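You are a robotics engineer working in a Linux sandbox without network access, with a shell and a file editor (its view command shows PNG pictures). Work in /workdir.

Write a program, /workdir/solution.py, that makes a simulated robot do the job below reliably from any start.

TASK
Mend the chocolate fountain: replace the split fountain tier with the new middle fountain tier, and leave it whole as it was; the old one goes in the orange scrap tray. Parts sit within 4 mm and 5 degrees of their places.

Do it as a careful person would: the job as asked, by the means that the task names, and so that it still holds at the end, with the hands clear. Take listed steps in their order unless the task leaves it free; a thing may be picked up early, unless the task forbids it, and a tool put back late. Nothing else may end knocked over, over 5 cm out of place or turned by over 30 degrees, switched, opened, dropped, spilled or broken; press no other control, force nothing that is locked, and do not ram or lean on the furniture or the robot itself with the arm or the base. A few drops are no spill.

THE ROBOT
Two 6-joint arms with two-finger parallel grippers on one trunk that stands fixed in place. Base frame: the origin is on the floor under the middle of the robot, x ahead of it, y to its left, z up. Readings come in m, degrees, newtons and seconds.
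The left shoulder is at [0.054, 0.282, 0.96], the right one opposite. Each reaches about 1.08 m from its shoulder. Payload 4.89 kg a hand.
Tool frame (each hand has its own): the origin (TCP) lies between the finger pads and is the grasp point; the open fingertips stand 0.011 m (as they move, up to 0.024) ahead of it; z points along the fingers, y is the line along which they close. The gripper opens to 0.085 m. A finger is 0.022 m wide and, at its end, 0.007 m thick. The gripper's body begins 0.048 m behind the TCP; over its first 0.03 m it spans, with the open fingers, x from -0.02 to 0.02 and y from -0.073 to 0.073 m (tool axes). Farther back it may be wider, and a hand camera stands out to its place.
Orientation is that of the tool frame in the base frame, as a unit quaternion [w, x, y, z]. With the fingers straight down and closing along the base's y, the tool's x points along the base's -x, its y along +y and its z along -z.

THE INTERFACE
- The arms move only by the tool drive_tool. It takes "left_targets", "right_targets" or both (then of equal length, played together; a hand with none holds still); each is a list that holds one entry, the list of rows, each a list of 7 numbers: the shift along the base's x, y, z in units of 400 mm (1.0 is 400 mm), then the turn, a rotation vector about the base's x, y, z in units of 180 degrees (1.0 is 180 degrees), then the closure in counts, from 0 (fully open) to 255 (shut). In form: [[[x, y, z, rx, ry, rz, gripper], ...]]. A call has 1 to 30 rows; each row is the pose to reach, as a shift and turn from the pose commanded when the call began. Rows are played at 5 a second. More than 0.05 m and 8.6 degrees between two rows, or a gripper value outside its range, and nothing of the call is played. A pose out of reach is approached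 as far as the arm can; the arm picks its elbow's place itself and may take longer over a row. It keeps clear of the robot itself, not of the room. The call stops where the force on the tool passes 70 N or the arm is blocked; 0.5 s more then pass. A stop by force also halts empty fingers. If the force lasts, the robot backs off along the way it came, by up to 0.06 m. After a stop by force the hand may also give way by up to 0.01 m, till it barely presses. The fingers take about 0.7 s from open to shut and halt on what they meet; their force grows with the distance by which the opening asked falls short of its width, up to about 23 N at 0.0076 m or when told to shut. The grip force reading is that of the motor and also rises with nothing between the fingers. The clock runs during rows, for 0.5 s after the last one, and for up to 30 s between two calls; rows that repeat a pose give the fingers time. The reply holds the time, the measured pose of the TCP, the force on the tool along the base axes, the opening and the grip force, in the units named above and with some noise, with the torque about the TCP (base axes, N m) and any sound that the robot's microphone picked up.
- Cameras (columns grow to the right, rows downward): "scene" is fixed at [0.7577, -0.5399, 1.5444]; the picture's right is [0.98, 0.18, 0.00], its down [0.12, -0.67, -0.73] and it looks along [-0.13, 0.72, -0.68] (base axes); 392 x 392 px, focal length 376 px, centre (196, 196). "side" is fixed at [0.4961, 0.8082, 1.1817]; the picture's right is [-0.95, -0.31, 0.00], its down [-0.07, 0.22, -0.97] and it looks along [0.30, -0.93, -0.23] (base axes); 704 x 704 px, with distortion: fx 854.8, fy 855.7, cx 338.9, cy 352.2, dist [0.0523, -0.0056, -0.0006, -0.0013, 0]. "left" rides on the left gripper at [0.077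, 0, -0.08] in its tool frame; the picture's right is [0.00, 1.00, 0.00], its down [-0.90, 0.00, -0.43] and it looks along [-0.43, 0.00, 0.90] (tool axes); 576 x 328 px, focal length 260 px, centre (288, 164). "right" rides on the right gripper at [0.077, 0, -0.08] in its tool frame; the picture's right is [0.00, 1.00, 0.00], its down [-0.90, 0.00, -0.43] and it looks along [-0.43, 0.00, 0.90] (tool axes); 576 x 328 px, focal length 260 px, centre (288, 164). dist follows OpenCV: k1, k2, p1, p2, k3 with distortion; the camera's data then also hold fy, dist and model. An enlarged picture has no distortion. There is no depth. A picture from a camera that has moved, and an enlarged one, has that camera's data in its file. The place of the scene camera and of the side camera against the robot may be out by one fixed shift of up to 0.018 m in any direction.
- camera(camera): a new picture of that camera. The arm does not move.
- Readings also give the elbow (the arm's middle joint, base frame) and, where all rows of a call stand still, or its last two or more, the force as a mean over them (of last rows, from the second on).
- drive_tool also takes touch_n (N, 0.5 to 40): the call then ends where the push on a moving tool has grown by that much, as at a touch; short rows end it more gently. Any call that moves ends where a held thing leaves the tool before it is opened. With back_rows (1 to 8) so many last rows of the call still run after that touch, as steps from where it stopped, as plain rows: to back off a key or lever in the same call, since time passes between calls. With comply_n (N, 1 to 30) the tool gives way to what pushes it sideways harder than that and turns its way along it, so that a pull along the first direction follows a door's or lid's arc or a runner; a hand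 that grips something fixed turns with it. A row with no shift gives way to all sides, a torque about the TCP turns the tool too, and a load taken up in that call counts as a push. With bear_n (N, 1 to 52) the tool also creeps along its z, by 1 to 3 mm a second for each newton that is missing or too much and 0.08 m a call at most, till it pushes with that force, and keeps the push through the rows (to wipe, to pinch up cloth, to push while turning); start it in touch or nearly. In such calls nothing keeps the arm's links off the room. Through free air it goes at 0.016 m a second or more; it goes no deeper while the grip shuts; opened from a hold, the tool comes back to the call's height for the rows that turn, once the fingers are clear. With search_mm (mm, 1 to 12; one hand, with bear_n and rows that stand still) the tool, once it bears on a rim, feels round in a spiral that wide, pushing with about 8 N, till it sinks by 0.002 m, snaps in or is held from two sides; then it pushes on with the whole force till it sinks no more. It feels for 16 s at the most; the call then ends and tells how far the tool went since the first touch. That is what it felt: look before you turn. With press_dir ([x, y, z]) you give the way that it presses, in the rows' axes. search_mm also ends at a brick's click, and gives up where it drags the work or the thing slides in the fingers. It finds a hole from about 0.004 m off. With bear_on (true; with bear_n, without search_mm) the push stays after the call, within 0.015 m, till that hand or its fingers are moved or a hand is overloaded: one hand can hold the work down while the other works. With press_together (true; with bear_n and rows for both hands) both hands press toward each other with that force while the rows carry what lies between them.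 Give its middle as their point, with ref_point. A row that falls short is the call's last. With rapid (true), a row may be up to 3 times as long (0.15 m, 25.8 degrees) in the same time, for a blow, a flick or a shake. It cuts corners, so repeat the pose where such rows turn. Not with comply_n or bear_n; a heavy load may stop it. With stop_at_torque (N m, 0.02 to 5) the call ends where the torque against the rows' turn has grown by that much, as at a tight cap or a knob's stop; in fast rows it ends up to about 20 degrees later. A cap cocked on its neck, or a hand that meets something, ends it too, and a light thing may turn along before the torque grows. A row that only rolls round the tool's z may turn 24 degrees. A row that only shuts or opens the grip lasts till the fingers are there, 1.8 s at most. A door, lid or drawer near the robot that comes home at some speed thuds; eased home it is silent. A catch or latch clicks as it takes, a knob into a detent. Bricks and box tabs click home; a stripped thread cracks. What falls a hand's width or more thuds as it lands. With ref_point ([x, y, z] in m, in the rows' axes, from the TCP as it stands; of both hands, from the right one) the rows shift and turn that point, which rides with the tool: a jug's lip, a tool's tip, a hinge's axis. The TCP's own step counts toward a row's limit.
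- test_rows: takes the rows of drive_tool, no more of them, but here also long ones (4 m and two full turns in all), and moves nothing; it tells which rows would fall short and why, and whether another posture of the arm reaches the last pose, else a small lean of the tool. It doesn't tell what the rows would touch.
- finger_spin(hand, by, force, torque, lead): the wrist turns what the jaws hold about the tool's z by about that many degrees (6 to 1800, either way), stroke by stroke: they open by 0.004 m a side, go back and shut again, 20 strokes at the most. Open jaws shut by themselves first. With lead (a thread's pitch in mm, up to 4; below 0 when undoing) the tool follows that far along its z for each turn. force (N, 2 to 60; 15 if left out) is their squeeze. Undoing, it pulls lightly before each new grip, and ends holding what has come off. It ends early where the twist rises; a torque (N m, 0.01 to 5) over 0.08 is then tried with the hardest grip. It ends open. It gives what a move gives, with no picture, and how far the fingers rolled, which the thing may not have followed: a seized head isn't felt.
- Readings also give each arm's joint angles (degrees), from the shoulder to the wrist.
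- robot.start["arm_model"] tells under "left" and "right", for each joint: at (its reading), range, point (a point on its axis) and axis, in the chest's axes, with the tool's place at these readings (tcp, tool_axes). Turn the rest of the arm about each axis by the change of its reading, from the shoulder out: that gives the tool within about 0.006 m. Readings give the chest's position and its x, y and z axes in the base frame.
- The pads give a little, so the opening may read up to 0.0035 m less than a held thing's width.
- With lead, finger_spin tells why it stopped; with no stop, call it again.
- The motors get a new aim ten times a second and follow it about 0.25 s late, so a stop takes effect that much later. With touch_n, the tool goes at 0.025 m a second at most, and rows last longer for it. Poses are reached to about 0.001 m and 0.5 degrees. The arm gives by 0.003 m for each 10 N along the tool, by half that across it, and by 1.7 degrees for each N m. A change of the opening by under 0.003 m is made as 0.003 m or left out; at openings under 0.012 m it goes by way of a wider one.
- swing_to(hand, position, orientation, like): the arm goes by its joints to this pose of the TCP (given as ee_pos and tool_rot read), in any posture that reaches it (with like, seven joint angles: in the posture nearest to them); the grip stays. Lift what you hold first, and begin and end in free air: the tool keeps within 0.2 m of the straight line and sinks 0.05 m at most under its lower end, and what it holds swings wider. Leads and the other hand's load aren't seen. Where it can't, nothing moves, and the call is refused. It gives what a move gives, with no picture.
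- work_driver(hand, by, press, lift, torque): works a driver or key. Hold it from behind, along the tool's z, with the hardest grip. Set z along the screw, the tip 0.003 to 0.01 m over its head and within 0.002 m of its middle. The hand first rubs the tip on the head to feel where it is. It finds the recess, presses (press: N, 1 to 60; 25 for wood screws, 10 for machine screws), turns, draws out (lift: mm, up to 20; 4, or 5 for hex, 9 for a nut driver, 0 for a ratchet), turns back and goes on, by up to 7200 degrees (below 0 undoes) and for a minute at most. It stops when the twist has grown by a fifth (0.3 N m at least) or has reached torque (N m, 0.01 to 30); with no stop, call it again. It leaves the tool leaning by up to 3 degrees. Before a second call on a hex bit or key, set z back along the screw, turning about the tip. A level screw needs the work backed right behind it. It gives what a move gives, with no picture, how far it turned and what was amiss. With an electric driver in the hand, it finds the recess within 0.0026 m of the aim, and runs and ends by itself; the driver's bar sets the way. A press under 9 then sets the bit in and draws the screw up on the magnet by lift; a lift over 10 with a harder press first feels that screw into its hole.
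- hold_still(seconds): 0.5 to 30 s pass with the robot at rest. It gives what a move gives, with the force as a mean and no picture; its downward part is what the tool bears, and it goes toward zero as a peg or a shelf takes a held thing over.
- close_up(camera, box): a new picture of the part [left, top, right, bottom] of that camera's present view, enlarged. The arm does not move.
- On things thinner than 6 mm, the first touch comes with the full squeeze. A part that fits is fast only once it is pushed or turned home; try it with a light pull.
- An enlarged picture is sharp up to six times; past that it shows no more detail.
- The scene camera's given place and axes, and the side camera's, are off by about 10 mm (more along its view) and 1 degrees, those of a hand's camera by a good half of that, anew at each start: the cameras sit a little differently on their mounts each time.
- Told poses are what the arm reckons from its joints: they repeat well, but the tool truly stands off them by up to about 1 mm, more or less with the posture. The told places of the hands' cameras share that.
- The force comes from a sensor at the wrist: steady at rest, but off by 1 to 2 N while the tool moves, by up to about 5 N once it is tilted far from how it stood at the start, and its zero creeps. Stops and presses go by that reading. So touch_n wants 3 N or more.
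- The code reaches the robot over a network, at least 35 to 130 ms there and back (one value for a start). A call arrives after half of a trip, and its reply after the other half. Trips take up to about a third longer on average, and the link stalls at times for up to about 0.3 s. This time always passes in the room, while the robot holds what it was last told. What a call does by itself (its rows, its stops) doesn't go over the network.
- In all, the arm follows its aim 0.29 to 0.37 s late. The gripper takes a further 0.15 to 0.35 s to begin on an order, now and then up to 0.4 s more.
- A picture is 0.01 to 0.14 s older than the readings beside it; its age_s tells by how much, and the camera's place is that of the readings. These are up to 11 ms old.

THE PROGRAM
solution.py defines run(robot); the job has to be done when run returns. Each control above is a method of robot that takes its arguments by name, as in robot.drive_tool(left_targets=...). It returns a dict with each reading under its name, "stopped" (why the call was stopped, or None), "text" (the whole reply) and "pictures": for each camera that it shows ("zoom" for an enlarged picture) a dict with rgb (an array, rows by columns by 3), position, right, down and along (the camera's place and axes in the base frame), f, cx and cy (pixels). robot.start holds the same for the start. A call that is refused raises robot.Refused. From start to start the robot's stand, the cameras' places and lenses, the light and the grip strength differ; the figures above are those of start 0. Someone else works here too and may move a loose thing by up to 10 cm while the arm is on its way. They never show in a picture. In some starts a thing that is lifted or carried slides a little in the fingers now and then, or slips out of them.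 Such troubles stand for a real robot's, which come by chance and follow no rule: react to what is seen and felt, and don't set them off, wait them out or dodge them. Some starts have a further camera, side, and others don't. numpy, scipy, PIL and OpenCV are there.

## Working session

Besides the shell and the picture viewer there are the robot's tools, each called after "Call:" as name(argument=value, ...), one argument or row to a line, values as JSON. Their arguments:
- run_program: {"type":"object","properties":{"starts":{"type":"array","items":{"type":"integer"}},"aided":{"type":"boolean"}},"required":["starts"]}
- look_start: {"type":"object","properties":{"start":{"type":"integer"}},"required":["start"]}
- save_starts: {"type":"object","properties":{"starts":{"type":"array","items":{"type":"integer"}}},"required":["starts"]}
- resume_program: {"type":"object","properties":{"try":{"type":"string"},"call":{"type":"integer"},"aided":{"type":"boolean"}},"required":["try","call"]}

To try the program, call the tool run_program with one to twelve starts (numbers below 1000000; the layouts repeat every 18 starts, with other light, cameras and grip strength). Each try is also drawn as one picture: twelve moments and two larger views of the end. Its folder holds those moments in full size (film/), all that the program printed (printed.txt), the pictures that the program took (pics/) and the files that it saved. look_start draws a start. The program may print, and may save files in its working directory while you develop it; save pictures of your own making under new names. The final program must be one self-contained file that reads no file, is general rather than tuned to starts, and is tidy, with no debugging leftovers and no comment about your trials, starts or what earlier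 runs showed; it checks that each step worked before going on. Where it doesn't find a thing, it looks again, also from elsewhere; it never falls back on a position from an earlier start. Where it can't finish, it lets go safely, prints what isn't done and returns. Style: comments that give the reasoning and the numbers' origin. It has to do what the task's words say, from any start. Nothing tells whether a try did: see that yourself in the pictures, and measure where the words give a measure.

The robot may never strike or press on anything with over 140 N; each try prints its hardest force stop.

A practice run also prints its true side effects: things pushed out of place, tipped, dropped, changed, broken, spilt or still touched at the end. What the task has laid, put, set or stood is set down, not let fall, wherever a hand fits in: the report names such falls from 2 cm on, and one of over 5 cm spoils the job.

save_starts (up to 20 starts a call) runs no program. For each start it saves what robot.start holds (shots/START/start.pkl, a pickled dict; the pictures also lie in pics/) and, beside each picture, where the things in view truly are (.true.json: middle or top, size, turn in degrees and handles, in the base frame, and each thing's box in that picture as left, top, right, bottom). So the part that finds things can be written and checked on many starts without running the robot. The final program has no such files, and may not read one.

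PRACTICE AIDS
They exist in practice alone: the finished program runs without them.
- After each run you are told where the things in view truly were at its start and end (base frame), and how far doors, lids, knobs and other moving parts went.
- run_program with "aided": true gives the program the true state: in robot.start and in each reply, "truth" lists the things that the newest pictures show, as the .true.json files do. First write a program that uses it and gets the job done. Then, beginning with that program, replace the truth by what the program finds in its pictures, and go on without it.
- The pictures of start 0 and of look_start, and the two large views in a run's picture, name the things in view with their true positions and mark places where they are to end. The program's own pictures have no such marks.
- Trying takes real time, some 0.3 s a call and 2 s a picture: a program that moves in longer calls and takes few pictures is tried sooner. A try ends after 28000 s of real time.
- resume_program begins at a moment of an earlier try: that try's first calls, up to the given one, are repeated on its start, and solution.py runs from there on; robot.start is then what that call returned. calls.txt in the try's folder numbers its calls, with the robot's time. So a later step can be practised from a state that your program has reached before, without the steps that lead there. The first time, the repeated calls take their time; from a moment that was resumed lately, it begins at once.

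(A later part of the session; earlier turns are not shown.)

```bash
cd /workdir && cat src/c_arm.py && cat src/y_drop.py src/z_devtail.py && cat ed.py story.py dev.py
```

```text
# ---------------------------------------------------------------- the arm

OPEN = 0.085  # the gripper's full opening
ROW_SHIFT, ROW_TURN = 0.045, 8.0  # just inside the limits of a row, 0.05 m and 8.6 degrees


def hand_spheres(opening):
    """Spheres (x, y, z, radius) in the tool frame that cover the fingers, the gripper, its camera and the flange."""
    tip = 0.0245 - 0.0135 * ((opening - 0.02) / 0.065) ** 2  # the tips run on an arc, 11 to 24 mm ahead of the TCP
    half = opening / 2
    quarter = [(0.007, half + 0.0035, tip - 0.004, 0.005), (0.006, half + 0.006, tip - 0.018, 0.007),
               (0.0, half + 0.012, tip - 0.036, 0.014), (0.0, half + 0.012, -0.05, 0.02), (0.0, 0.025, -0.068, 0.022)]
    fingers = [np.multiply(sphere, (x, y, 1, 1)) for sphere in quarter for x in (1, -1) for y in (1, -1)]
    camera = [(0.077, 0.015, -0.09, 0.022), (0.077, -0.015, -0.09, 0.022), (0.048, 0.0, -0.1, 0.022)]
    stem = [(0.0, 0.0, z, radius) for z, radius in ((-0.115, 0.042), (-0.155, 0.045), (-0.2, 0.05), (-0.242, 0.058))]
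    return np.unique(np.vstack([fingers, camera, stem]), axis=0)


def gap(points, obstacles, floor):
    """The distance from each point to the nearest obstacle, or down to the floor level."""
    return np.min([points[..., 2] - floor, *(obstacle.distance(points) for obstacle in obstacles)], axis=0)


def transform(points, places, attitudes):
    return places[..., None, :] + points @ np.swapaxes(attitudes, -1, -2)


def aim(body, held, tool):
    """The tool pose, turned least from the given attitude, at which the held part coincides with the body."""
    tool = Rotation.align_vectors(body.axis, tool @ held.axis)[0].as_matrix() @ tool
    return body.foot - tool @ held.foot, tool


class Arm:
    """One arm: its last reading, the part that it holds (in tool axes) and how its camera truly sits."""

    def __init__(self, robot, side):
        self.robot, self.side = robot, side
        self.closure, self.held, self.mount = 0, None, np.zeros(6)
        self.width = self.spread = OPEN  # the opening on the held part, and the one that lets it go
        self.read(robot.start)
        camera = robot.start["pictures"][side]
        self.eye, self.gaze = (camera["position"] - self.tcp) @ self.tool, np.array(camera["along"]) @ self.tool
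        # The links' sizes: the arm swings in an upright plane about its root, and the wrist stands off that plane.
        model = robot.start["arm_model"][side]
        root, shoulder, _, elbow, first, second, _ = np.array(model["point"])
        across, fingers = np.array(model["axis"][1]), np.array(model["tool_axes"][2])
        self.root = robot.start["chest position"] + root @ np.array(robot.start["chest axes"])
        self.hand_length = (model["tcp"] - second) @ fingers
        wrist = model["tcp"] - self.hand_length * fingers
        self.standoff, self.links = (wrist - root) @ across, (length(second - wrist), (first - second) @ across)
        self.span = sum(length(np.cross(link, across)) for link in (elbow - shoulder, first - elbow))

    def read(self, reply):
        w, x, y, z = reply[self.side + "_tool_rot"]
        self.tcp, self.tool = np.array(reply[self.side + "_ee_pos"]), Rotation.from_quat([x, y, z, w]).as_matrix()
        self.opening = reply[self.side + "_width"]
        if self.held is not None and self.opening < self.width - 0.005:
            self.held = None
            raise Slip("it slipped out of the fingers")

    @property
    def load(self):
        """The held part in the base frame."""
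        return self.held.carried(self.tcp, self.tool)

    def heading(self, point):
        """The heading (degrees) in which the arm's plane lies when its wrist is at the point."""
        away = flat(point - self.root)
        return np.degrees(np.arctan2(away[..., 1], away[..., 0])
                          - np.arcsin(np.clip(self.standoff / length(away), -1.0, 1.0)))

    def posture(self, places, attitudes):
        """For tool poses: the two wrist joints, the reach to spare, and the wrist's bend and roll (degrees)."""
        fingers = attitudes[..., 2]
        wrist = places - self.hand_length * fingers
        across = about(2, self.heading(wrist).ravel())[:, :, 1].reshape(wrist.shape)
        link = unit(np.cross(across, fingers) + 1e-9)
        second = wrist + self.links[0] * link
        joints = np.stack([second, second + self.links[1] * across], axis=-2)
        spare = self.span - length(np.cross(second - self.root, across))
        bend = np.arcsin(np.clip(np.sum(across * fingers, axis=-1), -1.0, 1.0))
        roll = np.arctan2(np.sum(link * attitudes[..., 1], axis=-1), np.sum(link * attitudes[..., 0], axis=-1))
        return joints, spare, np.degrees(bend), np.degrees(roll)

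    def clearance(self, places, attitudes, opening, obstacles, floor):
        """For tool poses, how near the hand or the wrist comes to an obstacle or to the floor level."""
        spheres = hand_spheres(opening)
        hand = gap(transform(spheres[:, :3], places, attitudes), obstacles, floor) - spheres[:, 3]
        wrist = gap(self.posture(places, attitudes)[0], obstacles, floor) - 0.06  # a wrist joint's radius
        return np.minimum(hand.min(axis=-1), wrist.min(axis=-1))

    def play(self, places, attitudes, **options):
        """Pass through the poses; True if a touch, a force or the arm's limits ended that early."""
        place, tool = self.tcp, self.tool
        for first in range(0, len(places), 20):  # twenty rows turn by less than half a turn
            if length(self.tcp - place) > 0.005:
                return True
            shifts = (places[first:first + 20] - place) / 0.4
            turns = Rotation.from_matrix(attitudes[first:first + 20] @ tool.T).as_rotvec() / np.pi
            rows = np.c_[shifts, turns, np.full(len(shifts), self.closure)].tolist()
            # The last row comes twice, so that the arm is at rest when it is read and when it takes a picture.
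            reply = self.robot.drive_tool(**{self.side + "_targets": [rows + rows[-1:]]}, **options)
            self.read(reply)
            if reply["stopped"]:
                return True
            place, tool = places[first + len(rows) - 1], attitudes[first + len(rows) - 1]
        return False

    def turning(self, place, attitude, shares):
        """Attitudes at those shares of the way to a pose, turning the way round that winds the wrist less."""
        short = Rotation.from_matrix(attitude @ self.tool.T).as_rotvec()
        ways = [turn(np.outer(shares, whole)) @ self.tool for whole in (short, short - 2 * np.pi * unit(short + 1e-9))]
        places = self.tcp + np.outer(shares, place - self.tcp)
        rolls = np.unwrap(np.r_[self.posture(self.tcp, self.tool)[3], self.posture(places, ways[0])[3]], period=360)
        return ways[0] if np.abs(rolls).max() < 175 else ways[1]  # the last joint's range

    def follow(self, places, attitudes, step=ROW_SHIFT, **options):
        """Follow a path from the present pose in even rows; True if a touch or a force ended that early."""
        places = np.vstack([self.tcp, places])
        turns = Rotation.from_matrix(np.concatenate([self.tool[None], attitudes]))
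        between = (turns[1:] * turns[:-1].inv()).as_rotvec()
        rows = length(np.diff(places, axis=0)) / step, np.degrees(length(between)) / ROW_TURN
        passed = np.r_[0.0, np.cumsum(np.maximum(*rows) + 1e-9)]
        marks = np.linspace(0.0, passed[-1], int(np.ceil(passed[-1])) + 1)[1:]
        return self.play(np.stack([np.interp(marks, passed, column) for column in places.T], axis=1),
                         Slerp(passed, turns)(marks).as_matrix(), **options)

    def go(self, place, attitude=None):
        """Straight to a pose through free air."""
        self.follow([place], [self.tool if attitude is None else attitude])
        self.check_arrival(place)

    def check_arrival(self, place):
        if length(self.tcp - place) > 0.005:
            raise Setback("the arm did not get where it was sent")

    def feel(self, places, tool, force):
        """Slowly through the places; True if the hand touched something with that force (N) on the way."""
        return self.follow(places, [tool] * len(places), step=0.005, touch_n=force)

    def set_opening(self, opening):
        self.closure = int(round(255 * (1 - opening / OPEN)))
        self.play(self.tcp[None], self.tool[None])

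    def let_go(self):
        self.held = None
        self.set_opening(self.spread)

    def view(self, reply, name):
        return View(reply["pictures"][name], self.tcp, self.tool, self.opening).remounted(self.mount)

    def look(self):
        return self.view(self.robot.camera(camera=self.side), self.side)

    def look_closer(self, view, point, half):
        """An enlarged picture of what lies within half of the point, in the hand's present view."""
        middle, half = np.clip(view.project(point), 0, view.size), half / view.pixel_size(point)
        box = np.r_[np.maximum(middle - half, 0), np.minimum(middle + half, view.size)]
        return self.view(self.robot.close_up(camera=self.side, box=[int(edge) for edge in box]), "zoom")




# ======== DEV ONLY: lets go at random moments of a carry, to practise recovery ========
import zlib as _zlib
_DROP = dict(rng=None, left=0, n=0)
_DROPS, _GAP = 3, 40
MAX_SETBACKS = 7
_play = Arm.play
def _dropping(self, places, attitudes, **options):
    if _DROP["rng"] is None:
        _DROP["rng"] = np.random.default_rng(_zlib.crc32(self.robot.start["pictures"]["left"]["rgb"].tobytes()))
        _DROP["left"] = int(_DROP["rng"].uniform(1, 1.5 * _GAP))
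    if self.held is None or _DROP["n"] >= _DROPS or "touch_n" in options:
        return _play(self, places, attitudes, **options)
    if _DROP["left"] > len(places):
        _DROP["left"] -= len(places)
        return _play(self, places, attitudes, **options)
    k = _DROP["left"]; _DROP["n"] += 1; _DROP["left"] = int(_DROP["rng"].uniform(1, _GAP))
    if k > 12:
        _play(self, places[:k - 6], attitudes[:k - 6]); places, attitudes, k = places[k - 6:], attitudes[k - 6:], 6
    rows = np.c_[(places[:k + 1] - self.tcp) / 0.4, Rotation.from_matrix(attitudes[:k + 1] @ self.tool.T).as_rotvec() / np.pi, np.full(len(places[:k + 1]), self.closure)]
    rows[max(k - 2, 0):, 6] = 255 * (1 - (self.width + 0.012) / OPEN)
    self.held = None
    self.read(self.robot.drive_tool(**{self.side + "_targets": [rows.tolist() + rows[-1:].tolist() * 2]}))
    _log("## DROP at", self.tcp)
    raise Slip("dropped on purpose")
Arm.play = _dropping


# ======== DEV ONLY ========
import pickle as _pickle, time as _time, traceback as _tb
_LOG = open("log.txt", "w"); _DATA = []; _T = {}; _NOW = [0.0]
np.set_printoptions(precision=4, suppress=True, linewidth=200)
def _log(*a): _LOG.write(f"{_NOW[0]:6.1f} " + " ".join(str(x) for x in a) + "\n"); _LOG.flush()
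_print = print
def print(*a):
    _log("##", *a)
    if not str(a[0]).startswith(("Taking", "Setback")): _print(*a)
_NAMES = {"crown": "fountain crown", "small tier": "small fountain tier", "split tier": "split fountain tier", "new tier": "middle fountain tier"}
def _b(b): return "None" if b is None else f"{(b.middle*1e3).round(1)} t{angle(b.axis, UP):.1f}"
def _tr(name):
    t = _T.get(_NAMES.get(name, name))
    return "" if t is None else f" TRUE {(np.array(t.get('centre', t.get('top')))*1e3).round(1)} t{t.get('tilt')}"
_read = Arm.read
def _rd(self, reply):
    _NOW[0] = reply.get("time", 0)
    for t in reply.get("truth", []): _T[t["name"]] = t
    extra = [l for l in reply["text"].split("\n") if "heard" in l]
    if reply.get("stopped") or extra: _log("  stop:", str(reply.get("stopped"))[:70], extra, np.array(reply[self.side + "_ee_pos"]), reply[self.side + "_force"], reply[self.side + "_width"])
    _read(self, reply)
Arm.read = _rd
_view = Arm.view
def _vw(self, reply, name):
    for t in reply.get("truth", []): _T[t["name"]] = t
    v = _view(self, reply, name); v.idx = len(_DATA)
    _DATA.append(dict(tag=name, pic=reply["pictures"][name], p=self.tcp, R=self.tool, w=self.opening, m=self.mount, truth=dict(_T))); return v
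Arm.view = _vw
def _wrap(cls, name, show):
    f = getattr(cls, name)
    def g(self, *a, **k):
        t0 = _time.process_time(); r = f(self, *a, **k); _log(name, show(self, r, *a), f"{_time.process_time()-t0:.1f}s"); return r
    setattr(cls, name, g)
_wrap(Job, "measure_fountain", lambda s, r, f: (r, f, s.foot, (s.arm.mount*1e3).round(1)))
_wrap(Job, "recognise", lambda s, r, n, v, sc, b: f"#{v.idx} {n} {r} m{sc:.2f} {_b(b)}{_tr(n)}")
_wrap(Job, "look_for_tray", lambda s, r, v: f"#{v.idx} {s.tray and (s.tray.foot, s.tray.yaw)}{_tr('orange scrap tray')}")
_wrap(Job, "recheck_tray", lambda s, r, v: f"#{v.idx} {r} {s.tray.foot}")
_wrap(Job, "look_for_standing", lambda s, r, n, v: f"#{v.idx} {n}")
_wrap(Job, "guess_fallen", lambda s, r, n, v, e: f"#{v.idx} (#{e.idx}) {n} {[(_b(b), c.idx) for b, c in r]}{_tr(n)}")
_wrap(Job, "confirm", lambda s, r, n, b, far: f"{n} far #{far.idx} near #{len(_DATA) - 2} {s.parts[n] is not None} {_b(b)}{_tr(n)}")
_wrap(Job, "look_over_fountain", lambda s, r: f"auger{_tr('fountain auger')}")
_wrap(Job, "right_auger", lambda s, r: f"auger{_tr('fountain auger')}")
_wrap(Job, "plan", lambda s, r, n, t: f"{n} -> {_b(r[0])} open {r[1]:.3f} slant {angle(r[2].axis, -UP):.0f} at {r[3]} z {r[4][:, 2].round(2)} x {r[4][:, 0].round(2)}")
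_wrap(Job, "measure_load", lambda s, r: f"#{r.idx} m{match(r, s.arm.load, s.bodies()):.2f} held {(s.arm.held.at(GRIPS[s.arm.held.shape].height)*1e3).round(1)} slant {angle(s.arm.held.axis, -UP):.1f} {_b(s.arm.load)}{_tr(s.in_hand)}")
_wrap(Arm, "feel", lambda s, r, p, t, f: f"{r} short {((s.tcp - p[-1])*1e3).round(1)}")
_run = run
def run(robot):
    try: _run(robot)
    except Exception: _log(_tb.format_exc()); raise
    finally: _pickle.dump(_DATA, open("data.pkl", "wb")); _print("t", _NOW[0], "pics", len(_DATA))
def sub(path,old,new):
    s=open(path).read(); assert s.count(old)==1,(path,old[:60],s.count(old)); open(path,'w').write(s.replace(old,new))
def between(path,a,b,new):
    s=open(path).read(); i=s.index(a); j=s.index(b,i) if b else len(s); open(path,'w').write(s[:i]+new+s[j:])
A,B,C,D,Z='src/a_shapes.py','src/b_vision.py','src/c_arm.py','src/d_job.py','src/z_devtail.py'
import sys,glob,re,numpy as np
for f in sorted(sum([glob.glob(f'runs/{a}*/log.txt') if '_' not in a else [f'runs/{a}/log.txt'] for a in sys.argv[1:]],[]),key=lambda f:int(re.findall(r'start(\d+)',f)[0])):
    L=open(f).read().split('\n'); out=[]; seen=set(); last=''
    for l in L:
        odd=('Setback' in l and 'purpose' not in l) or 'Stopping' in l or 'Error' in l or ('stop:' in l and 'changed by as' not in l and 'None' not in l) or 'DROP' in l or 'nudge' in l or ('confirm' in l and 'False' in l)
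        if 'Taking' in l: last=l.split('the ')[1]
        if 'DROP' in l or 'slipped' in l: l+=' '+last
        m=re.search(r'\[([^\[\]]*)\] t([\d.]+) TRUE \[([^\]]*)\] t(\d+)',l)
        if m:
            a=np.array(m[1].split(),float); b=np.array(m[3].split(),float); bad=np.linalg.norm(a-b)>5 or abs(float(m[2])-float(m[4]))>4
            if 'recognise' in l:
                if ' True ' in l: odd|=bad or (float(m[4])>3 and m[3] not in seen); seen.add(m[3])
                else: odd|=not bad
            elif 'measure_load' in l: odd|=bad or float(re.search(r' m(0\.\d+)',l)[1])<.5
        if ' plan ' in l: odd|=not('open 0.085' in l and ('slant 45' in l or 'slant 30' in l))
        if 'right_auger' in l: odd|=not re.search(r' t[01] ',l)
        m=re.search(r'feel (\w+) short \[([^\]]*)\]',l)
        if m: z=float(m[2].split()[2]); odd|=z>5.5
        if odd:
            s=re.sub(r' +',' ',l).replace('recognise ','').replace('Setback: ','').replace('measure_load','load'); s=re.sub(r' [\d.]+s$','',s); s=re.sub(r'stop: stopped in row \d+ \(left hand\): the held thing left the tool; the comma?n?','left',s)
            s=re.sub(r'(\d{3})\.\d?',r'\1',s)
            if not out or s[5:]!=out[-1][5:]: out.append(s[:150])
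    print(f.split('/')[1]); print(''.join('  '+l+'\n' for l in out[:26]),end='')
import sys,pickle,glob,time
for _f in sorted(glob.glob('/workdir/src/[a-e]_*.py')): exec(compile(open(_f).read(),_f,'exec'))
from show import sheet,lab
np.set_printoptions(precision=4,suppress=True,linewidth=170)
def load(run): return pickle.load(open(f'runs/{run}/data.pkl','rb'))
def mkview(d,m=np.zeros(6)): return View(d['pic'],d['p'],d['R'],d['w']).remounted(m)
def draw(v,bodies,others=(),sc=2):
    im=cv2.resize(v.rgb,None,fx=sc,fy=sc,interpolation=cv2.INTER_CUBIC)
    for k,b in enumerate(bodies):
        P,U,N=v.visible_edges(b,[*bodies[:k],*bodies[k+1:],*others])
        for u in U: cv2.circle(im,tuple(np.round(((u+0.5)*sc-0.5)*16).astype(int)),12,(0,255,0),-1,cv2.LINE_AA,4)
    return im
SH=dict(crown=CROWN,small=SMALL,split=MIDDLE,new=MIDDLE,large=LARGE)
def tbody(d,k): return Body(SH[k],np.array(d['truth'][k]['centre'])-UP*SH[k].height/2)
def tF(d): return np.round(np.array(d['truth']['large']['centre'])*[1,1,0],2)+UP*.749
import re
def logF(run):
    l=[l for l in open(f'runs/{run}/log.txt') if 'measure_fountain' in l][-1]
    return np.array(re.findall(r'array\(\[([^\]]*)\]',l)[1].split(','),float)
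def fitsq(im,n=380):
    s=n/max(im.shape[:2]); im=cv2.resize(im,None,fx=s,fy=s,interpolation=cv2.INTER_AREA); o=np.zeros((n,n,3),np.uint8); o[:im.shape[0],:im.shape[1]]=im[:n,:n]; return o
N={"crown":"fountain crown","small tier":"small fountain tier","split tier":"split fountain tier","new tier":"middle fountain tier"}
def sighting(run,i):
    return [d for d in pickle.load(open(f'runs/{run}/seen.pkl','rb')) if d[0]==i][-1]
def known(F,T,n):
    oth=[Body(AUGER,F+UP*SEAT[AUGER]),Body(BASE,F),Body(LARGE,F+UP*SEAT[LARGE])]+[Body(PARTS[k],np.array(T[N[k]]['centre'])-UP*PARTS[k].height/2) for k in N if k!=n and N[k] in T and T[N[k]]['tilt']<3]
    if 'orange scrap tray' in T: oth.append(Tray(flat(T['orange scrap tray']['top'])+F*UP,0))
    return oth
def tb(T,n): return Body(PARTS[n],np.array(T[N[n]]['centre'])-UP*PARTS[n].height/2)
```

```bash
cd /workdir && sed -n 1,290p src/d_job.py
```

```text
# ---------------------------------------------------------------- the job

PARTS = {"crown": CROWN, "small tier": SMALL, "split tier": MIDDLE, "new tier": MIDDLE}
WHOLE = ("new tier", "small tier", "crown")  # what belongs on the large tier, from below

# Each shape is gripped across a round wall.  With the fingers at a slant from its axis (degrees), the auger passes
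# beside the palm, and the camera has the part and what is under it in view.
Grip = collections.namedtuple("Grip", "width bottom top height slant")
GRIPS = {CROWN: Grip(0.054, 0.016, 0.032, 0.031, 30), SMALL: Grip(0.038, 0.028, 0.054, 0.051, 45),
         MIDDLE: Grip(0.038, 0.028, 0.054, 0.051, 45)}
# The tilts at which a part can be left lying, from its outline; from 80 degrees the crown rolls on to 51.
LYING = {CROWN: (51, 80), SMALL: (111,), MIDDLE: (123,)}

# From where the table is searched: the point looked at (ahead, and to the arm's side, of the fountain), the hand's
# tilt, its distance and its swing.  The first shows the whole mat, the others what the fountain and fingers hide.
STATIONS = ((0.0, 0.0, 12, 0.6, 0), (0.0, -0.1, 30, 0.5, 60), (0.1, 0.1, 30, 0.5, -60))

KEEP_OFF = Shape([(100, 0), (100, 258)], [(0, 258), (0, 0)])  # round the bowl and up to the auger's top
BACK_OFF = 0.07  # from here the fingers come in along their length; it puts the hand above any loose part
OVER = 0.012  # a carried part clears the auger by this much
MAX_SETBACKS = 12


def holds(shape):
    """The ways to hold a shape: a cost, the opening that the fingers come with, and the shape in tool axes."""
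    grip = GRIPS[shape]
    spheres, wall = hand_spheres(grip.width), np.arange(grip.bottom, grip.top, 0.001)
    for slant, roll, lower, back in itertools.product(range(0, 181, 15), (0, 180), (0, 0.009, 0.018), (0.003, 0.012)):
        tool = attitude(slant, roll=roll)
        held = Body(shape, np.zeros(3)).seen_from((grip.height - lower) * UP - back * tool[:, 2], tool)
        x, _, z = held.at(wall[:, None]).T
        contact = np.sum((np.abs(x) < 0.011) & (z > -0.012) & (z < 0.02))  # mm of the wall between the pads
        if contact >= 10 and np.min(held.distance(spheres[:, :3]) - spheres[:, 3]) > -0.003:
            cost = ((slant - grip.slant) / 20) ** 2 + (lower + back) / 0.005
            yield cost, OPEN, held
            yield cost + 4, grip.width + 0.014, held


class Job:
    """What is known of the scene, and the steps that change it."""

    def __init__(self, robot):
        self.arms = {side: Arm(robot, side) for side in ("left", "right")}
        self.arm = self.arms["left"]
        self.foot = None  # the middle of the fountain's underside, and so the level of the mat
        self.parts = dict.fromkeys(PARTS)  # each part's body as last seen; None while it is missing
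        self.tray = self.in_hand = None
        self.places = self.room = None  # a grid on the mat, and how far plain mat reaches round each place
        self.first_views = {}  # from each station, before anything was moved
        self.lost = set()  # the parts that no station showed
        self.blocked = []  # tool poses on the way to which the empty hand has touched something
        self.askew = False  # whether the auger may have been knocked

    # What is where

    def seat(self, name):
        return Body(PARTS[name], self.foot + UP * SEAT[PARTS[name]])

    def on_fountain(self, body):
        """Whether the body is on the auger, seated or not."""
        return body is not None and length(flat(body.middle - self.foot)) < 0.035

    def seated(self, name):
        body = self.parts[name]  # inside the task's 4 mm and 5 degrees; a spigot that misses its neck is 8 mm high
        return body is not None and length(body.foot - self.seat(name).foot) < 0.0035 and angle(body.axis, UP) < 4

    def scrapped(self):
        return None not in (self.tray, self.parts["split tier"]) and self.tray.holds(self.parts["split tier"])

    def bodies(self, without=None):
        fixed = [Body(shape, self.foot + UP * SEAT[shape]) for shape in (BASE, LARGE)]
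        return fixed + [body for name, body in self.parts.items() if body is not None and name != without]

    def obstacles(self, without=None):
        auger = Body(AUGER, self.foot + UP * SEAT[AUGER])
        return [auger, *self.bodies(without), *([self.tray] if self.tray else [])]

    # Moving about

    def travel(self, place, tool):
        """To a pose along a straight line as seen from above, over whatever is in the way."""
        arm, obstacles = self.arm, self.obstacles()
        shares = np.linspace(0.0, 1.0, 31)
        line, attitudes = arm.tcp + np.outer(shares, place - arm.tcp), arm.turning(place, tool, shares)
        heights = self.foot[2] + np.arange(0.05, 0.55, 0.005)
        poses = flat(line) + heights[:, None, None] * UP
        level = self.foot[2] + MIDDLE.height  # any loose part may have been moved to anywhere
        free = arm.clearance(poses, attitudes, arm.opening, obstacles, level) > 0.015
        if arm.held is not None:
            skin = transform(arm.held.skin, poses, attitudes)
            free &= gap(skin, [Body(KEEP_OFF, self.foot)], level).min(axis=-1) > OVER - 0.003
        lowest = maximum_filter1d(np.where(free, heights[0], heights[:, None] + 0.005).max(axis=0), 3)
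        if arm.held is None:  # only a part is kept low, where a fall would do it no harm
            lowest = np.maximum(lowest, line[:, 2])
        arm.follow(np.vstack([flat(line) + np.outer(lowest, UP), place]), np.concatenate([attitudes, tool[None]]))
        arm.check_arrival(place)

    def watch(self, point, tilt, distance, swing=0.0):
        """A view of the point from the arm's side, or swung round it, from that far or as near as the arm gets."""
        arm = self.arm
        tool = attitude(tilt, arm.heading(point) + swing)
        places = point - tool @ arm.eye - np.outer(distance + np.arange(0.0, 0.3, 0.02), tool @ arm.gaze)
        clear = arm.clearance(places, tool, OPEN, self.obstacles(), self.foot[2] + MIDDLE.height) > 0.03
        self.travel(places[(2 * clear + (arm.posture(places, tool)[1] > 0.02)).argmax()], tool)
        return arm.look()

    def withdraw(self):
        """Open the hand and draw it back the way that the fingers came in."""
        arm = self.arm
        arm.let_go()
        arm.go(arm.tcp - BACK_OFF * arm.tool[:, 2])
        if arm.spread < OPEN:
            arm.spread = OPEN
            arm.let_go()

    # Finding things

    def find_fountain(self):
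        """Look along the table until the fountain is seen, by the arm on its side, and measure it."""
        for side, y, heading in (("left", 0.25, 0), ("left", 0.1, 0), ("right", -0.15, 0), ("left", 0.45, 20)):
            for other in self.arms.values():
                if other.side != side:  # beside its own shoulder, out of the working arm's way
                    other.go(other.root + [0.34, 0.0, 0.26], attitude(0))
            self.arm = self.arms[side]
            self.arm.go(self.arm.root * UP + [0.58, y, 0.26], attitude(18, heading))  # well above any table
            foot = spot_fountain(self.arm.look())
            if foot is not None and foot[1] * np.sign(y) > -0.1 and self.measure_fountain(foot):
                return
        raise DeadEnd("the fountain was not found")

    def measure_fountain(self, foot):
        """Calibrate the hand camera on the fountain; False if the close views don't bear the fountain out."""
        arm, views = self.arm, []
        self.foot, arm.mount = foot, np.zeros(6)
        self.parts.update({name: self.seat(name) for name in ("split tier", "small tier", "crown")})
        middle = foot + 0.18 * UP
        # Rolling the camera tells its shift and turn from the fountain's place; swinging round gives the depth.
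        for tilt, swing, roll in ((25, 0, 0), (25, 0, 70), (55, 35, 0), (55, -25, 0), (25, 0, -70)):
            tool = attitude(tilt, arm.heading(foot) + swing, roll)
            self.travel(middle - 0.21 * tool[:, 2], tool)
            views.append(arm.look_closer(arm.look(), middle, 0.11))
        arm.mount, self.foot = calibrate(views, foot)
        self.parts.update({name: self.seat(name) for name in ("split tier", "small tier", "crown")})
        bodies = fountain(self.foot)
        return all(np.mean([match(view.remounted(arm.mount), body, bodies) for body in bodies]) > SEEN
                   for view in views)

    def recognise(self, name, view, score, body):
        """Take the body for that part if the picture bears it out and it is no other part."""
        sunk = body.lowest < self.foot[2] - 0.018  # the table is 9 mm under the mat
        if score < SEEN or sunk or any(length(other.middle - body.middle) < 0.025 for other in self.bodies(name)):
            return False
        if body.shape is MIDDLE and not self.on_fountain(body) and angle(body.axis, UP) < 45:
            tint = stain(view, body, self.obstacles(name))  # the split tier reads 0.15 to 0.4, the new one 0
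            if tint is not None and (tint > 0.1) != (name == "split tier"):
                return False
        self.parts[name] = body
        return True

    def recheck(self, name, view):
        """See a part again; it may have toppled, or have been moved by 10 cm."""
        body, others = self.parts[name], self.obstacles(without=name)
        score, seen = track(view, body, others)
        if score < SEEN:
            starts = likeliest(view, [body], grid(span(0.12, 0.003), span(0.12, 0.003), [0.0]), 0.003, 4)
            score, seen = track(view, settle(view, starts, others)[1], others)
        if score < CLEAR and not self.on_fountain(body):
            score, seen = locate(view, seen if score >= SEEN else body, others)
        if not self.recognise(name, view, score, seen):
            self.parts[name] = None
            raise Setback(f"the {name} is not where it was")

    def recheck_tray(self, view):
        """Whether the tray is still in its place; if it is clearly elsewhere, that is noted."""
        tray = self.tray
        here = find_tray(view, tray.foot + grid(span(0.012, 0.003), span(0.012, 0.003), [0.0]), [tray.yaw])[0]
        best, found = find_tray(view, tray.foot + grid(span(0.12, 0.003), span(0.12, 0.003), [0.0]),
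                                tray.yaw + span(20, 5))
        if best > 1.5 * here + 0.02:
            self.tray = found
        return self.tray is tray

    def look_for_tray(self, view):
        score, tray = find_tray(view, self.foot + grid(span(0.35, 0.008), span(0.6, 0.008), [0.0]), span(40, 10))
        if score > 0.24:  # the tray gives 0.35 or more, any other corner under 0.2
            near = tray.foot + grid(span(0.012, 0.002), span(0.012, 0.002), [0.0])
            self.tray = find_tray(self.arm.look_closer(view, tray.foot, 0.12), near, tray.yaw + span(8, 2))[1]

    def open_places(self, view):
        """Where a part may rest and this view would show it: on the table in reach, or in the bowl."""
        places = self.foot + grid(span(0.36, 0.004), span(0.6, 0.004), [0.0])
        places[length(places - self.foot) < BASE.radius] += 0.08 * UP
        for body in self.bodies()[2:]:
            places = places[length(flat(places - body.middle)) > body.shape.radius]
        return places[view.shows(places + 0.025 * UP)]

    def look_for_standing(self, name, view):
        """Search the view for a part that stands on the mat; the best places are looked at closer."""
        others, places = self.obstacles(), self.open_places(view)
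        for start in likeliest(view, [Body(PARTS[name], np.zeros(3))], places, 0.004, 3, apart=0.05):
            if settle(view, [start], others, shift=0.004)[0] > 0.3:
                close = self.arm.look_closer(view, start.middle, 0.08)
                score, body = track(close, start, others)
                if SEEN <= score < CLEAR:  # a part that stands on its head has much the same outline
                    score, body = locate(close, body, others)
                if angle(body.axis, UP) < 3 and self.recognise(name, close, score, body):
                    return

    def guess_fallen(self, name, view, earlier):
        """Where a part may lie, in any attitude, among what is new since the earlier view: bodies and close views."""
        news = view.since(earlier, fountain(self.foot)[1:] + self.bodies()[2:])
        places = self.open_places(view)
        places = places[news.sample(cv2.blur(1.0 * news.heeded, (13, 13)), places + 0.025 * UP) > 0.6]
        guesses = [lying(PARTS[name], np.zeros(3), *way) for way in every_way(20)]
        starts = likeliest(news, guesses, places, 0.004, 3, apart=0.07) if len(places) else []
        return [(start, self.arm.look_closer(view, start.middle, 0.09)) for start in starts]

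    def confirm(self, name, start, far):
        """Go and look at a guess from beside the fountain; one view can mislead, so the far one has to agree."""
        others = self.obstacles()
        near = self.watch(start.middle, 25, 0.28, np.copysign(35, self.foot[1] - start.middle[1]))
        score, body = locate(near, start, others)
        near = self.arm.look_closer(near, body.middle, 0.08)
        score, body = track(near, body, others)
        support, seen = track(far, body, others)
        if support > 0.8 * SEEN and length(seen.middle - body.middle) < 0.02 and angle(seen.axis, body.axis) < 10:
            self.recognise(name, near, score, body)

    def look_over_fountain(self):
        """See whether a missing part is on the auger."""
        point = self.foot + 0.2 * UP
        for name in self.missing():
            view = self.arm.look_closer(self.watch(point, 25, 0.26), point, 0.1)
            others = self.bodies()
            top = max(body.at(body.shape.height)[2] for body in others if self.on_fountain(body))
            shifts = grid(span(0.02, 0.002), span(0.02, 0.002), np.arange(top - 0.008, point[2] + 0.06, 0.002))
            starts = likeliest(view, [Body(PARTS[name], flat(self.foot))], shifts, 0.002, 3)
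            score, body = track(view, settle(view, starts, others)[1], others)
            if self.on_fountain(body) and body.foot[2] > top - 0.012:  # its spigot is at most 8 mm in the neck below
                self.recognise(name, view, score, body)

    def missing(self):
        return [name for name, body in self.parts.items() if body is None and name not in self.lost]

    def survey(self):
        """Find the tray and every missing part, going on to further stations as long as one is unseen."""
        side = np.sign(self.arm.root[1])
        for ahead, aside, tilt, distance, swing in STATIONS:
            view = self.watch(self.foot + [ahead, side * aside, 0.0], tilt, distance, side * swing)
            earlier = self.first_views.setdefault(swing, view)
            if self.room is None:
                self.places = (self.foot + grid(span(0.25, 0.005), span(0.5, 0.005), [0.0])).reshape(101, -1, 3)
                self.room = mat_room(view, self.foot, self.places)
            if self.tray is None:
                self.look_for_tray(view)
            for name in self.missing():
                self.look_for_standing(name, view)
            for name, guesses in [(name, self.guess_fallen(name, view, earlier)) for name in self.missing()]:
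                for guess in guesses:
                    if self.parts[name] is None:
                        self.confirm(name, *guess)
            if self.tray and not self.missing() and len(self.first_views) == len(STATIONS):
                return
        self.lost.update(self.missing())

    # Planning

    def free_place(self, name):
        """A place on plain mat near the fountain, with room for the part and, on the arm's side, for the hand."""
        both = np.array([self.places, self.places + 0.1 * unit(flat(self.arm.root - self.places))])
        gaps = [length(flat(both - body.middle)) - body.shape.radius for body in self.bodies(without=name)]
        gaps += [-self.tray.inset(both)] if self.tray else []
        beside, behind = np.min(gaps, axis=0) - PARTS[name].radius
        room = np.minimum(self.room - PARTS[name].radius, beside)
        # The first 2 cm of room outweigh all else; then more room, up to 5 cm, counts for more than a short way.
        merit = (50 * np.minimum(room, 0.02) + 2 * np.minimum(room, 0.05) + np.minimum(behind, 0.06)
                 - 0.2 * length(self.places - self.foot) - 0.1 * length(self.places - self.arm.root))
        return self.places.reshape(-1, 3)[merit.argmax()]

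    def best_pose(self, name, body, opening, held):
        """Of the tool poses round its axis that hold the body so, the easiest: its cost, place and attitude."""
        arm, obstacles = self.arm, self.obstacles(without=name)
        attitudes = body.rot @ about(2, np.arange(0.0, 360.0, 7.5)) @ held.rot.T
        places = body.foot - attitudes @ held.foot
        back = places - BACK_OFF * attitudes[:, :, 2]
        floor = min(self.foot[2], body.lowest)
        coming = np.array([places, (places + back) / 2, back, back + 0.05 * UP, back + 0.12 * UP])
        lifting = np.array([places, places + 0.04 * UP, places + 0.1 * UP])
        room = np.minimum(arm.clearance(coming, attitudes, opening, [body, *obstacles], floor).min(axis=0),
                          arm.clearance(lifting, attitudes, GRIPS[body.shape].width, obstacles, floor).min(axis=0))
```

```bash
cd /workdir && sed -n 290,560p src/d_job.py
```

```text
                          arm.clearance(lifting, attitudes, GRIPS[body.shape].width, obstacles, floor).min(axis=0))
        _, spare, bend, roll = arm.posture(places, attitudes)
        # Best with the hand in the arm's plane, 8 mm of room and 4 cm of reach to spare.
        cost = ((bend / 30) ** 2 + (roll / 120) ** 2
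                + (np.maximum(0.008 - room, 0) / 0.003) ** 2 + (np.maximum(0.04 - spare, 0) / 0.02) ** 2)
        for place, tool in self.blocked:
            cost[(length(places - place) < 0.02) & (angle(attitudes[:, :, 2], tool[:, 2]) < 20)] += 10
        cost[(room < 0.002) | (spare < 0.012) | (np.abs(bend) > 65) | (np.abs(roll) > 165)
             | (attitudes[:, 2, 2] > 0.35)] = np.inf
        return cost.min(), places[cost.argmin()], attitudes[cost.argmin()]

    def rests(self, name, place):
        """How a part can be left at a place: best standing, or else lying with its top toward the arm."""
        shape, toward = PARTS[name], self.arm.heading(place) + 180
        return [Body(shape, place)] + [lying(shape, place, tilt, toward + swing)
                                       for swing in (0, 45, -45, 90, -90, 135, -135) for tilt in LYING[shape]]

    def plan(self, name, targets):
        """The first target that the part can be brought to in one hold, that hold, and the tool pose to take it."""
        body, picks = self.parts[name], []
        for cost, opening, held in holds(body.shape):
            effort, place, tool = self.best_pose(name, body, opening, held)
            if np.isfinite(effort):
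                picks.append((cost + effort, opening, held, place, tool))
        for target in targets:
            costs = [pick[0] + self.best_pose(name, target, *pick[1:3])[0] for pick in picks]
            if np.isfinite(costs).any():
                return target, *picks[np.argmin(costs)][1:]
        raise Setback(f"there is no room to take the {name}")

    # Handling

    def take(self, name, targets):
        """Grip the part and lift it clear; gives the target that the grip serves."""
        arm = self.arm
        for _ in range(4):
            planned = self.parts[name]
            target, arm.spread, held, place, tool = self.plan(name, targets)
            if abs(arm.opening - arm.spread) > 0.003:
                arm.let_go()
            self.travel(place - BACK_OFF * tool[:, 2], tool)
            self.recheck(name, arm.look())
            body = self.parts[name]
            if length(body.middle - planned.middle) > 0.012 or angle(body.axis, planned.axis) > 10:
                continue
            place, tool = aim(body, held, tool)
            if arm.feel([place], tool, 6):
                self.blocked.append((place, tool))
                raise Setback(f"the hand touched something on its way to the {name}")
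            self.recheck(name, arm.look())
            if length(self.parts[name].middle - body.middle) < 0.004:
                break
            self.withdraw()
        else:
            raise Setback(f"the {name} does not stay in its place")
        body, self.parts[name] = self.parts[name], None
        # 1 cm short of its width gives the full squeeze, yet the fingers can't close on the auger if the part slips.
        arm.width = GRIPS[body.shape].width
        arm.set_opening(arm.width - 0.01)
        if abs(arm.opening - arm.width) > 0.004:
            raise Setback(f"the fingers did not close on the {name}")
        arm.held, self.in_hand = body.seen_from(arm.tcp, arm.tool), name
        arm.held = arm.held.moved([0.0, -arm.held.at(GRIPS[body.shape].height)[1], 0.0])  # the fingers centre it
        self.lift()
        return target

    def lift(self):
        """Raise the held part off the auger, or out from under the bowl's rim and off the table."""
        arm, load = self.arm, self.arm.load
        bottom = load.lowest - self.foot[2]
        outward = flat(load.middle - self.foot)
        overlap = KEEP_OFF.radius + load.shape.radius + 0.01 - length(outward)
        if overlap > 0 and bottom > 0.04:
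            arm.go(arm.tcp + (AUGER_TOP + OVER - bottom) * UP)
            return
        if overlap > 0:
            arm.go(arm.tcp + 0.004 * UP + overlap * unit(outward))
        arm.go(arm.tcp + max(0.06 - bottom, 0.0) * UP)

    def measure_load(self):
        """See how the part sits in the fingers, where it may have slid or swung; gives the view."""
        arm = self.arm
        view, others, load = arm.look(), self.obstacles(), arm.load
        score, body = track(view, load, others)
        if score < SEEN:
            swung = [arm.held.carried(np.zeros(3), rot).carried(arm.tcp, arm.tool) for rot in about(1, span(60, 6))]
            starts = likeliest(view, swung, grid(span(0.02, 0.002), [0.0], span(0.02, 0.002)) @ arm.tool.T, 0.002, 3)
            score, body = track(view, settle(view, starts, others)[1], others)
        if score >= SEEN:
            arm.held = body.seen_from(arm.tcp, arm.tool)
        return view

    def put(self, target):
        """Set the held part down as the target lies, let go, and see that it has stayed there."""
        arm, name = self.arm, self.in_hand
        cost, place, tool = self.best_pose(name, target, arm.spread, arm.held)
        if not np.isfinite(cost):
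            raise Setback(f"there is no room to put the {name} down")
        # It goes down from over the auger's top, or elsewhere from higher than the tray's rim.
        over = UP * (self.foot[2] + AUGER_TOP + OVER - target.foot[2] if self.on_fountain(target) else 0.04)
        self.travel(place + over, tool)
        view = self.measure_load()
        if self.tray and self.tray.holds(target) and not self.recheck_tray(view):
            return
        place, tool = aim(target, arm.held, arm.tool)
        arm.go(place + over, tool)
        if not self.lower(target):
            self.room = np.minimum(self.room, length(self.places - target.middle))
            raise Setback(f"something is in the way of the {name}")
        self.parts[name] = arm.load
        self.withdraw()
        self.recheck(name, arm.look())

    def lower(self, target):
        """Lower the held part by feel; whether it has come all the way down."""
        arm, threaded = self.arm, self.on_fountain(target)
        # The bore clears the auger's flights by 1.5 mm.  Where it lands on them, places 2 and 4 mm aside are tried.
        offsets = [*circle(0.002, 0.0, 6), *circle(0.004, 0.0, 9)] if threaded else []
        detour = []
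        for offset in [*offsets, None]:
            place, tool = aim(target, arm.held, arm.tool)
            touched = arm.feel([*detour, place - 0.003 * UP], tool, 4 if threaded else 3)
            if abs(arm.load.foot[2] - target.foot[2]) > 0.002 or not touched:
                self.measure_load()
            if arm.load.foot[2] - target.foot[2] < 0.003:
                return True
            if offset is None or angle(arm.load.axis, target.axis) > ROW_TURN:
                return False
            place, tool = aim(target, arm.held, arm.tool)
            detour = [flat(place) + arm.tcp * UP + offset - 0.005 * UP]
            arm.play(np.array([arm.tcp + 0.005 * UP, detour[0] + 0.01 * UP]), np.array([arm.tool, tool]))

    def right_auger(self):
        """Stand the auger upright, by closing the fingers round its top crosswise; a knock leaves it leaning."""
        arm, top = self.arm, self.foot + AUGER_TOP * UP
        for swing in (45, -45, 45):
            tool = attitude(30, arm.heading(top) + swing)
            self.travel(top - 0.012 * tool[:, 2], tool)  # the tips reach 16 mm down, and stay above the flights
            arm.set_opening(0.015)
            arm.let_go()
        self.withdraw()
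        self.askew = False

    # The order of work

    def next_part(self):
        """The part to handle next, or None when all are in their places."""
        right = list(itertools.takewhile(self.seated, WHOLE))
        wrong = [name for name, body in self.parts.items() if self.on_fountain(body) and name not in right]
        if wrong:
            return max(wrong, key=lambda name: self.parts[name].middle[2])
        if not self.scrapped() and self.tray and "split tier" not in self.lost:
            return "split tier"
        due = WHOLE[len(right):]
        return due[0] if due and due[0] not in self.lost else None

    def targets(self, name):
        """Where the part should go, best first; set aside, it is out of the way or can be gripped better."""
        aside = self.rests(name, self.free_place(name))
        if name == "split tier":
            return (self.rests(name, self.tray.foot + Tray.FLOOR * UP) if self.tray else []) + aside
        below = WHOLE[:WHOLE.index(name)]
        present = {other for other, body in self.parts.items() if other != name and self.on_fountain(body)}
        ready = present == set(below) and all(map(self.seated, below))
        return [self.seat(name)] * ready + aside

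    def inspect(self):
        """Look the finished work over, and note where the parts are seen to be."""
        if self.scrapped():
            view = self.watch(self.tray.foot, 15, 0.3)
            self.recheck_tray(view)
            self.recheck("split tier", self.arm.look_closer(view, self.tray.foot, 0.09))
        point = self.foot + 0.19 * UP
        view = self.arm.look_closer(self.watch(point, 35, 0.28), point, 0.09)
        for name in filter(self.seated, WHOLE):
            self.recheck(name, view)

    def step(self):
        """Do the next thing; False when nothing is left that can be done."""
        if self.arm.held is not None:
            self.put(self.targets(self.in_hand)[0])
        elif self.missing():
            self.survey()
        else:
            name = self.next_part()
            if name is None:
                self.inspect()
                return self.next_part() is not None
            print(f"Taking the {name}.")
            if self.askew and self.on_fountain(self.targets(name)[0]) and not self.on_fountain(self.parts[name]):
                self.right_auger()
            self.put(self.take(name, self.targets(name)))
        return True

    def set_aside(self):
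        """Put whatever is in the hand down on a free place; if it can't be turned, then as it is held."""
        self.lift()
        name, axis = self.in_hand, self.arm.load.axis
        place = self.free_place(name)
        rests = self.rests(name, place)
        rests.append(lying(PARTS[name], place, angle(axis, UP), np.degrees(np.arctan2(axis[1], axis[0]))))
        self.put(min(rests, key=lambda rest: np.isinf(self.best_pose(name, rest, self.arm.spread, self.arm.held)[0])))

    def recover(self):
        """After a setback: empty the hand, and find what is missing."""
        if self.arm.held is not None:
            self.set_aside()
        else:
            self.withdraw()
        self.askew, self.lost = True, set()
        self.look_over_fountain()
        if self.missing():
            self.survey()
        if self.lost:  # it may lie where another part was thought to be, so nothing loose is taken for granted
            self.parts.update({name: None for name, body in self.parts.items() if not self.on_fountain(body)})
            self.tray, self.lost = None, set()

    def stand_down(self):
        """Leave the hand empty and clear: a part that can't be set aside is lowered until something bears it."""
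        arm = self.arm
        with contextlib.suppress(Setback):
            if arm.held is not None:
                self.set_aside()
        with contextlib.suppress(Setback):
            if arm.held is not None:
                arm.feel([flat(arm.tcp) + self.foot * UP], arm.tool, 3)
        with contextlib.suppress(Setback):
            self.withdraw()

    def mend(self):
        self.find_fountain()
        setbacks, upset = 0, False
        for _ in range(60):
            try:
                if upset:
                    self.recover()
                    upset = False
                if not self.step():
                    return
            except Setback as setback:
                print(f"Setback: {setback}.")
                setbacks, upset = setbacks + 1, True
                if setbacks > MAX_SETBACKS:
                    break
        raise DeadEnd("too many steps have failed")

    def left_undone(self):
        undone = [f"the {name} is not on its seat" for name in WHOLE if self.foot is None or not self.seated(name)]
        return undone + ["the split tier is not in the tray"] * (not self.scrapped())


def run(robot):
    job = Job(robot)
    try:
        job.mend()
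    except (DeadEnd, Setback, robot.Refused) as reason:
        print(f"Stopping: {reason}.")
        job.stand_down()
    undone = job.left_undone()
    print("Not done: " + "; ".join(undone) + "." if undone else "The fountain is whole and the split tier is in the tray.")
```

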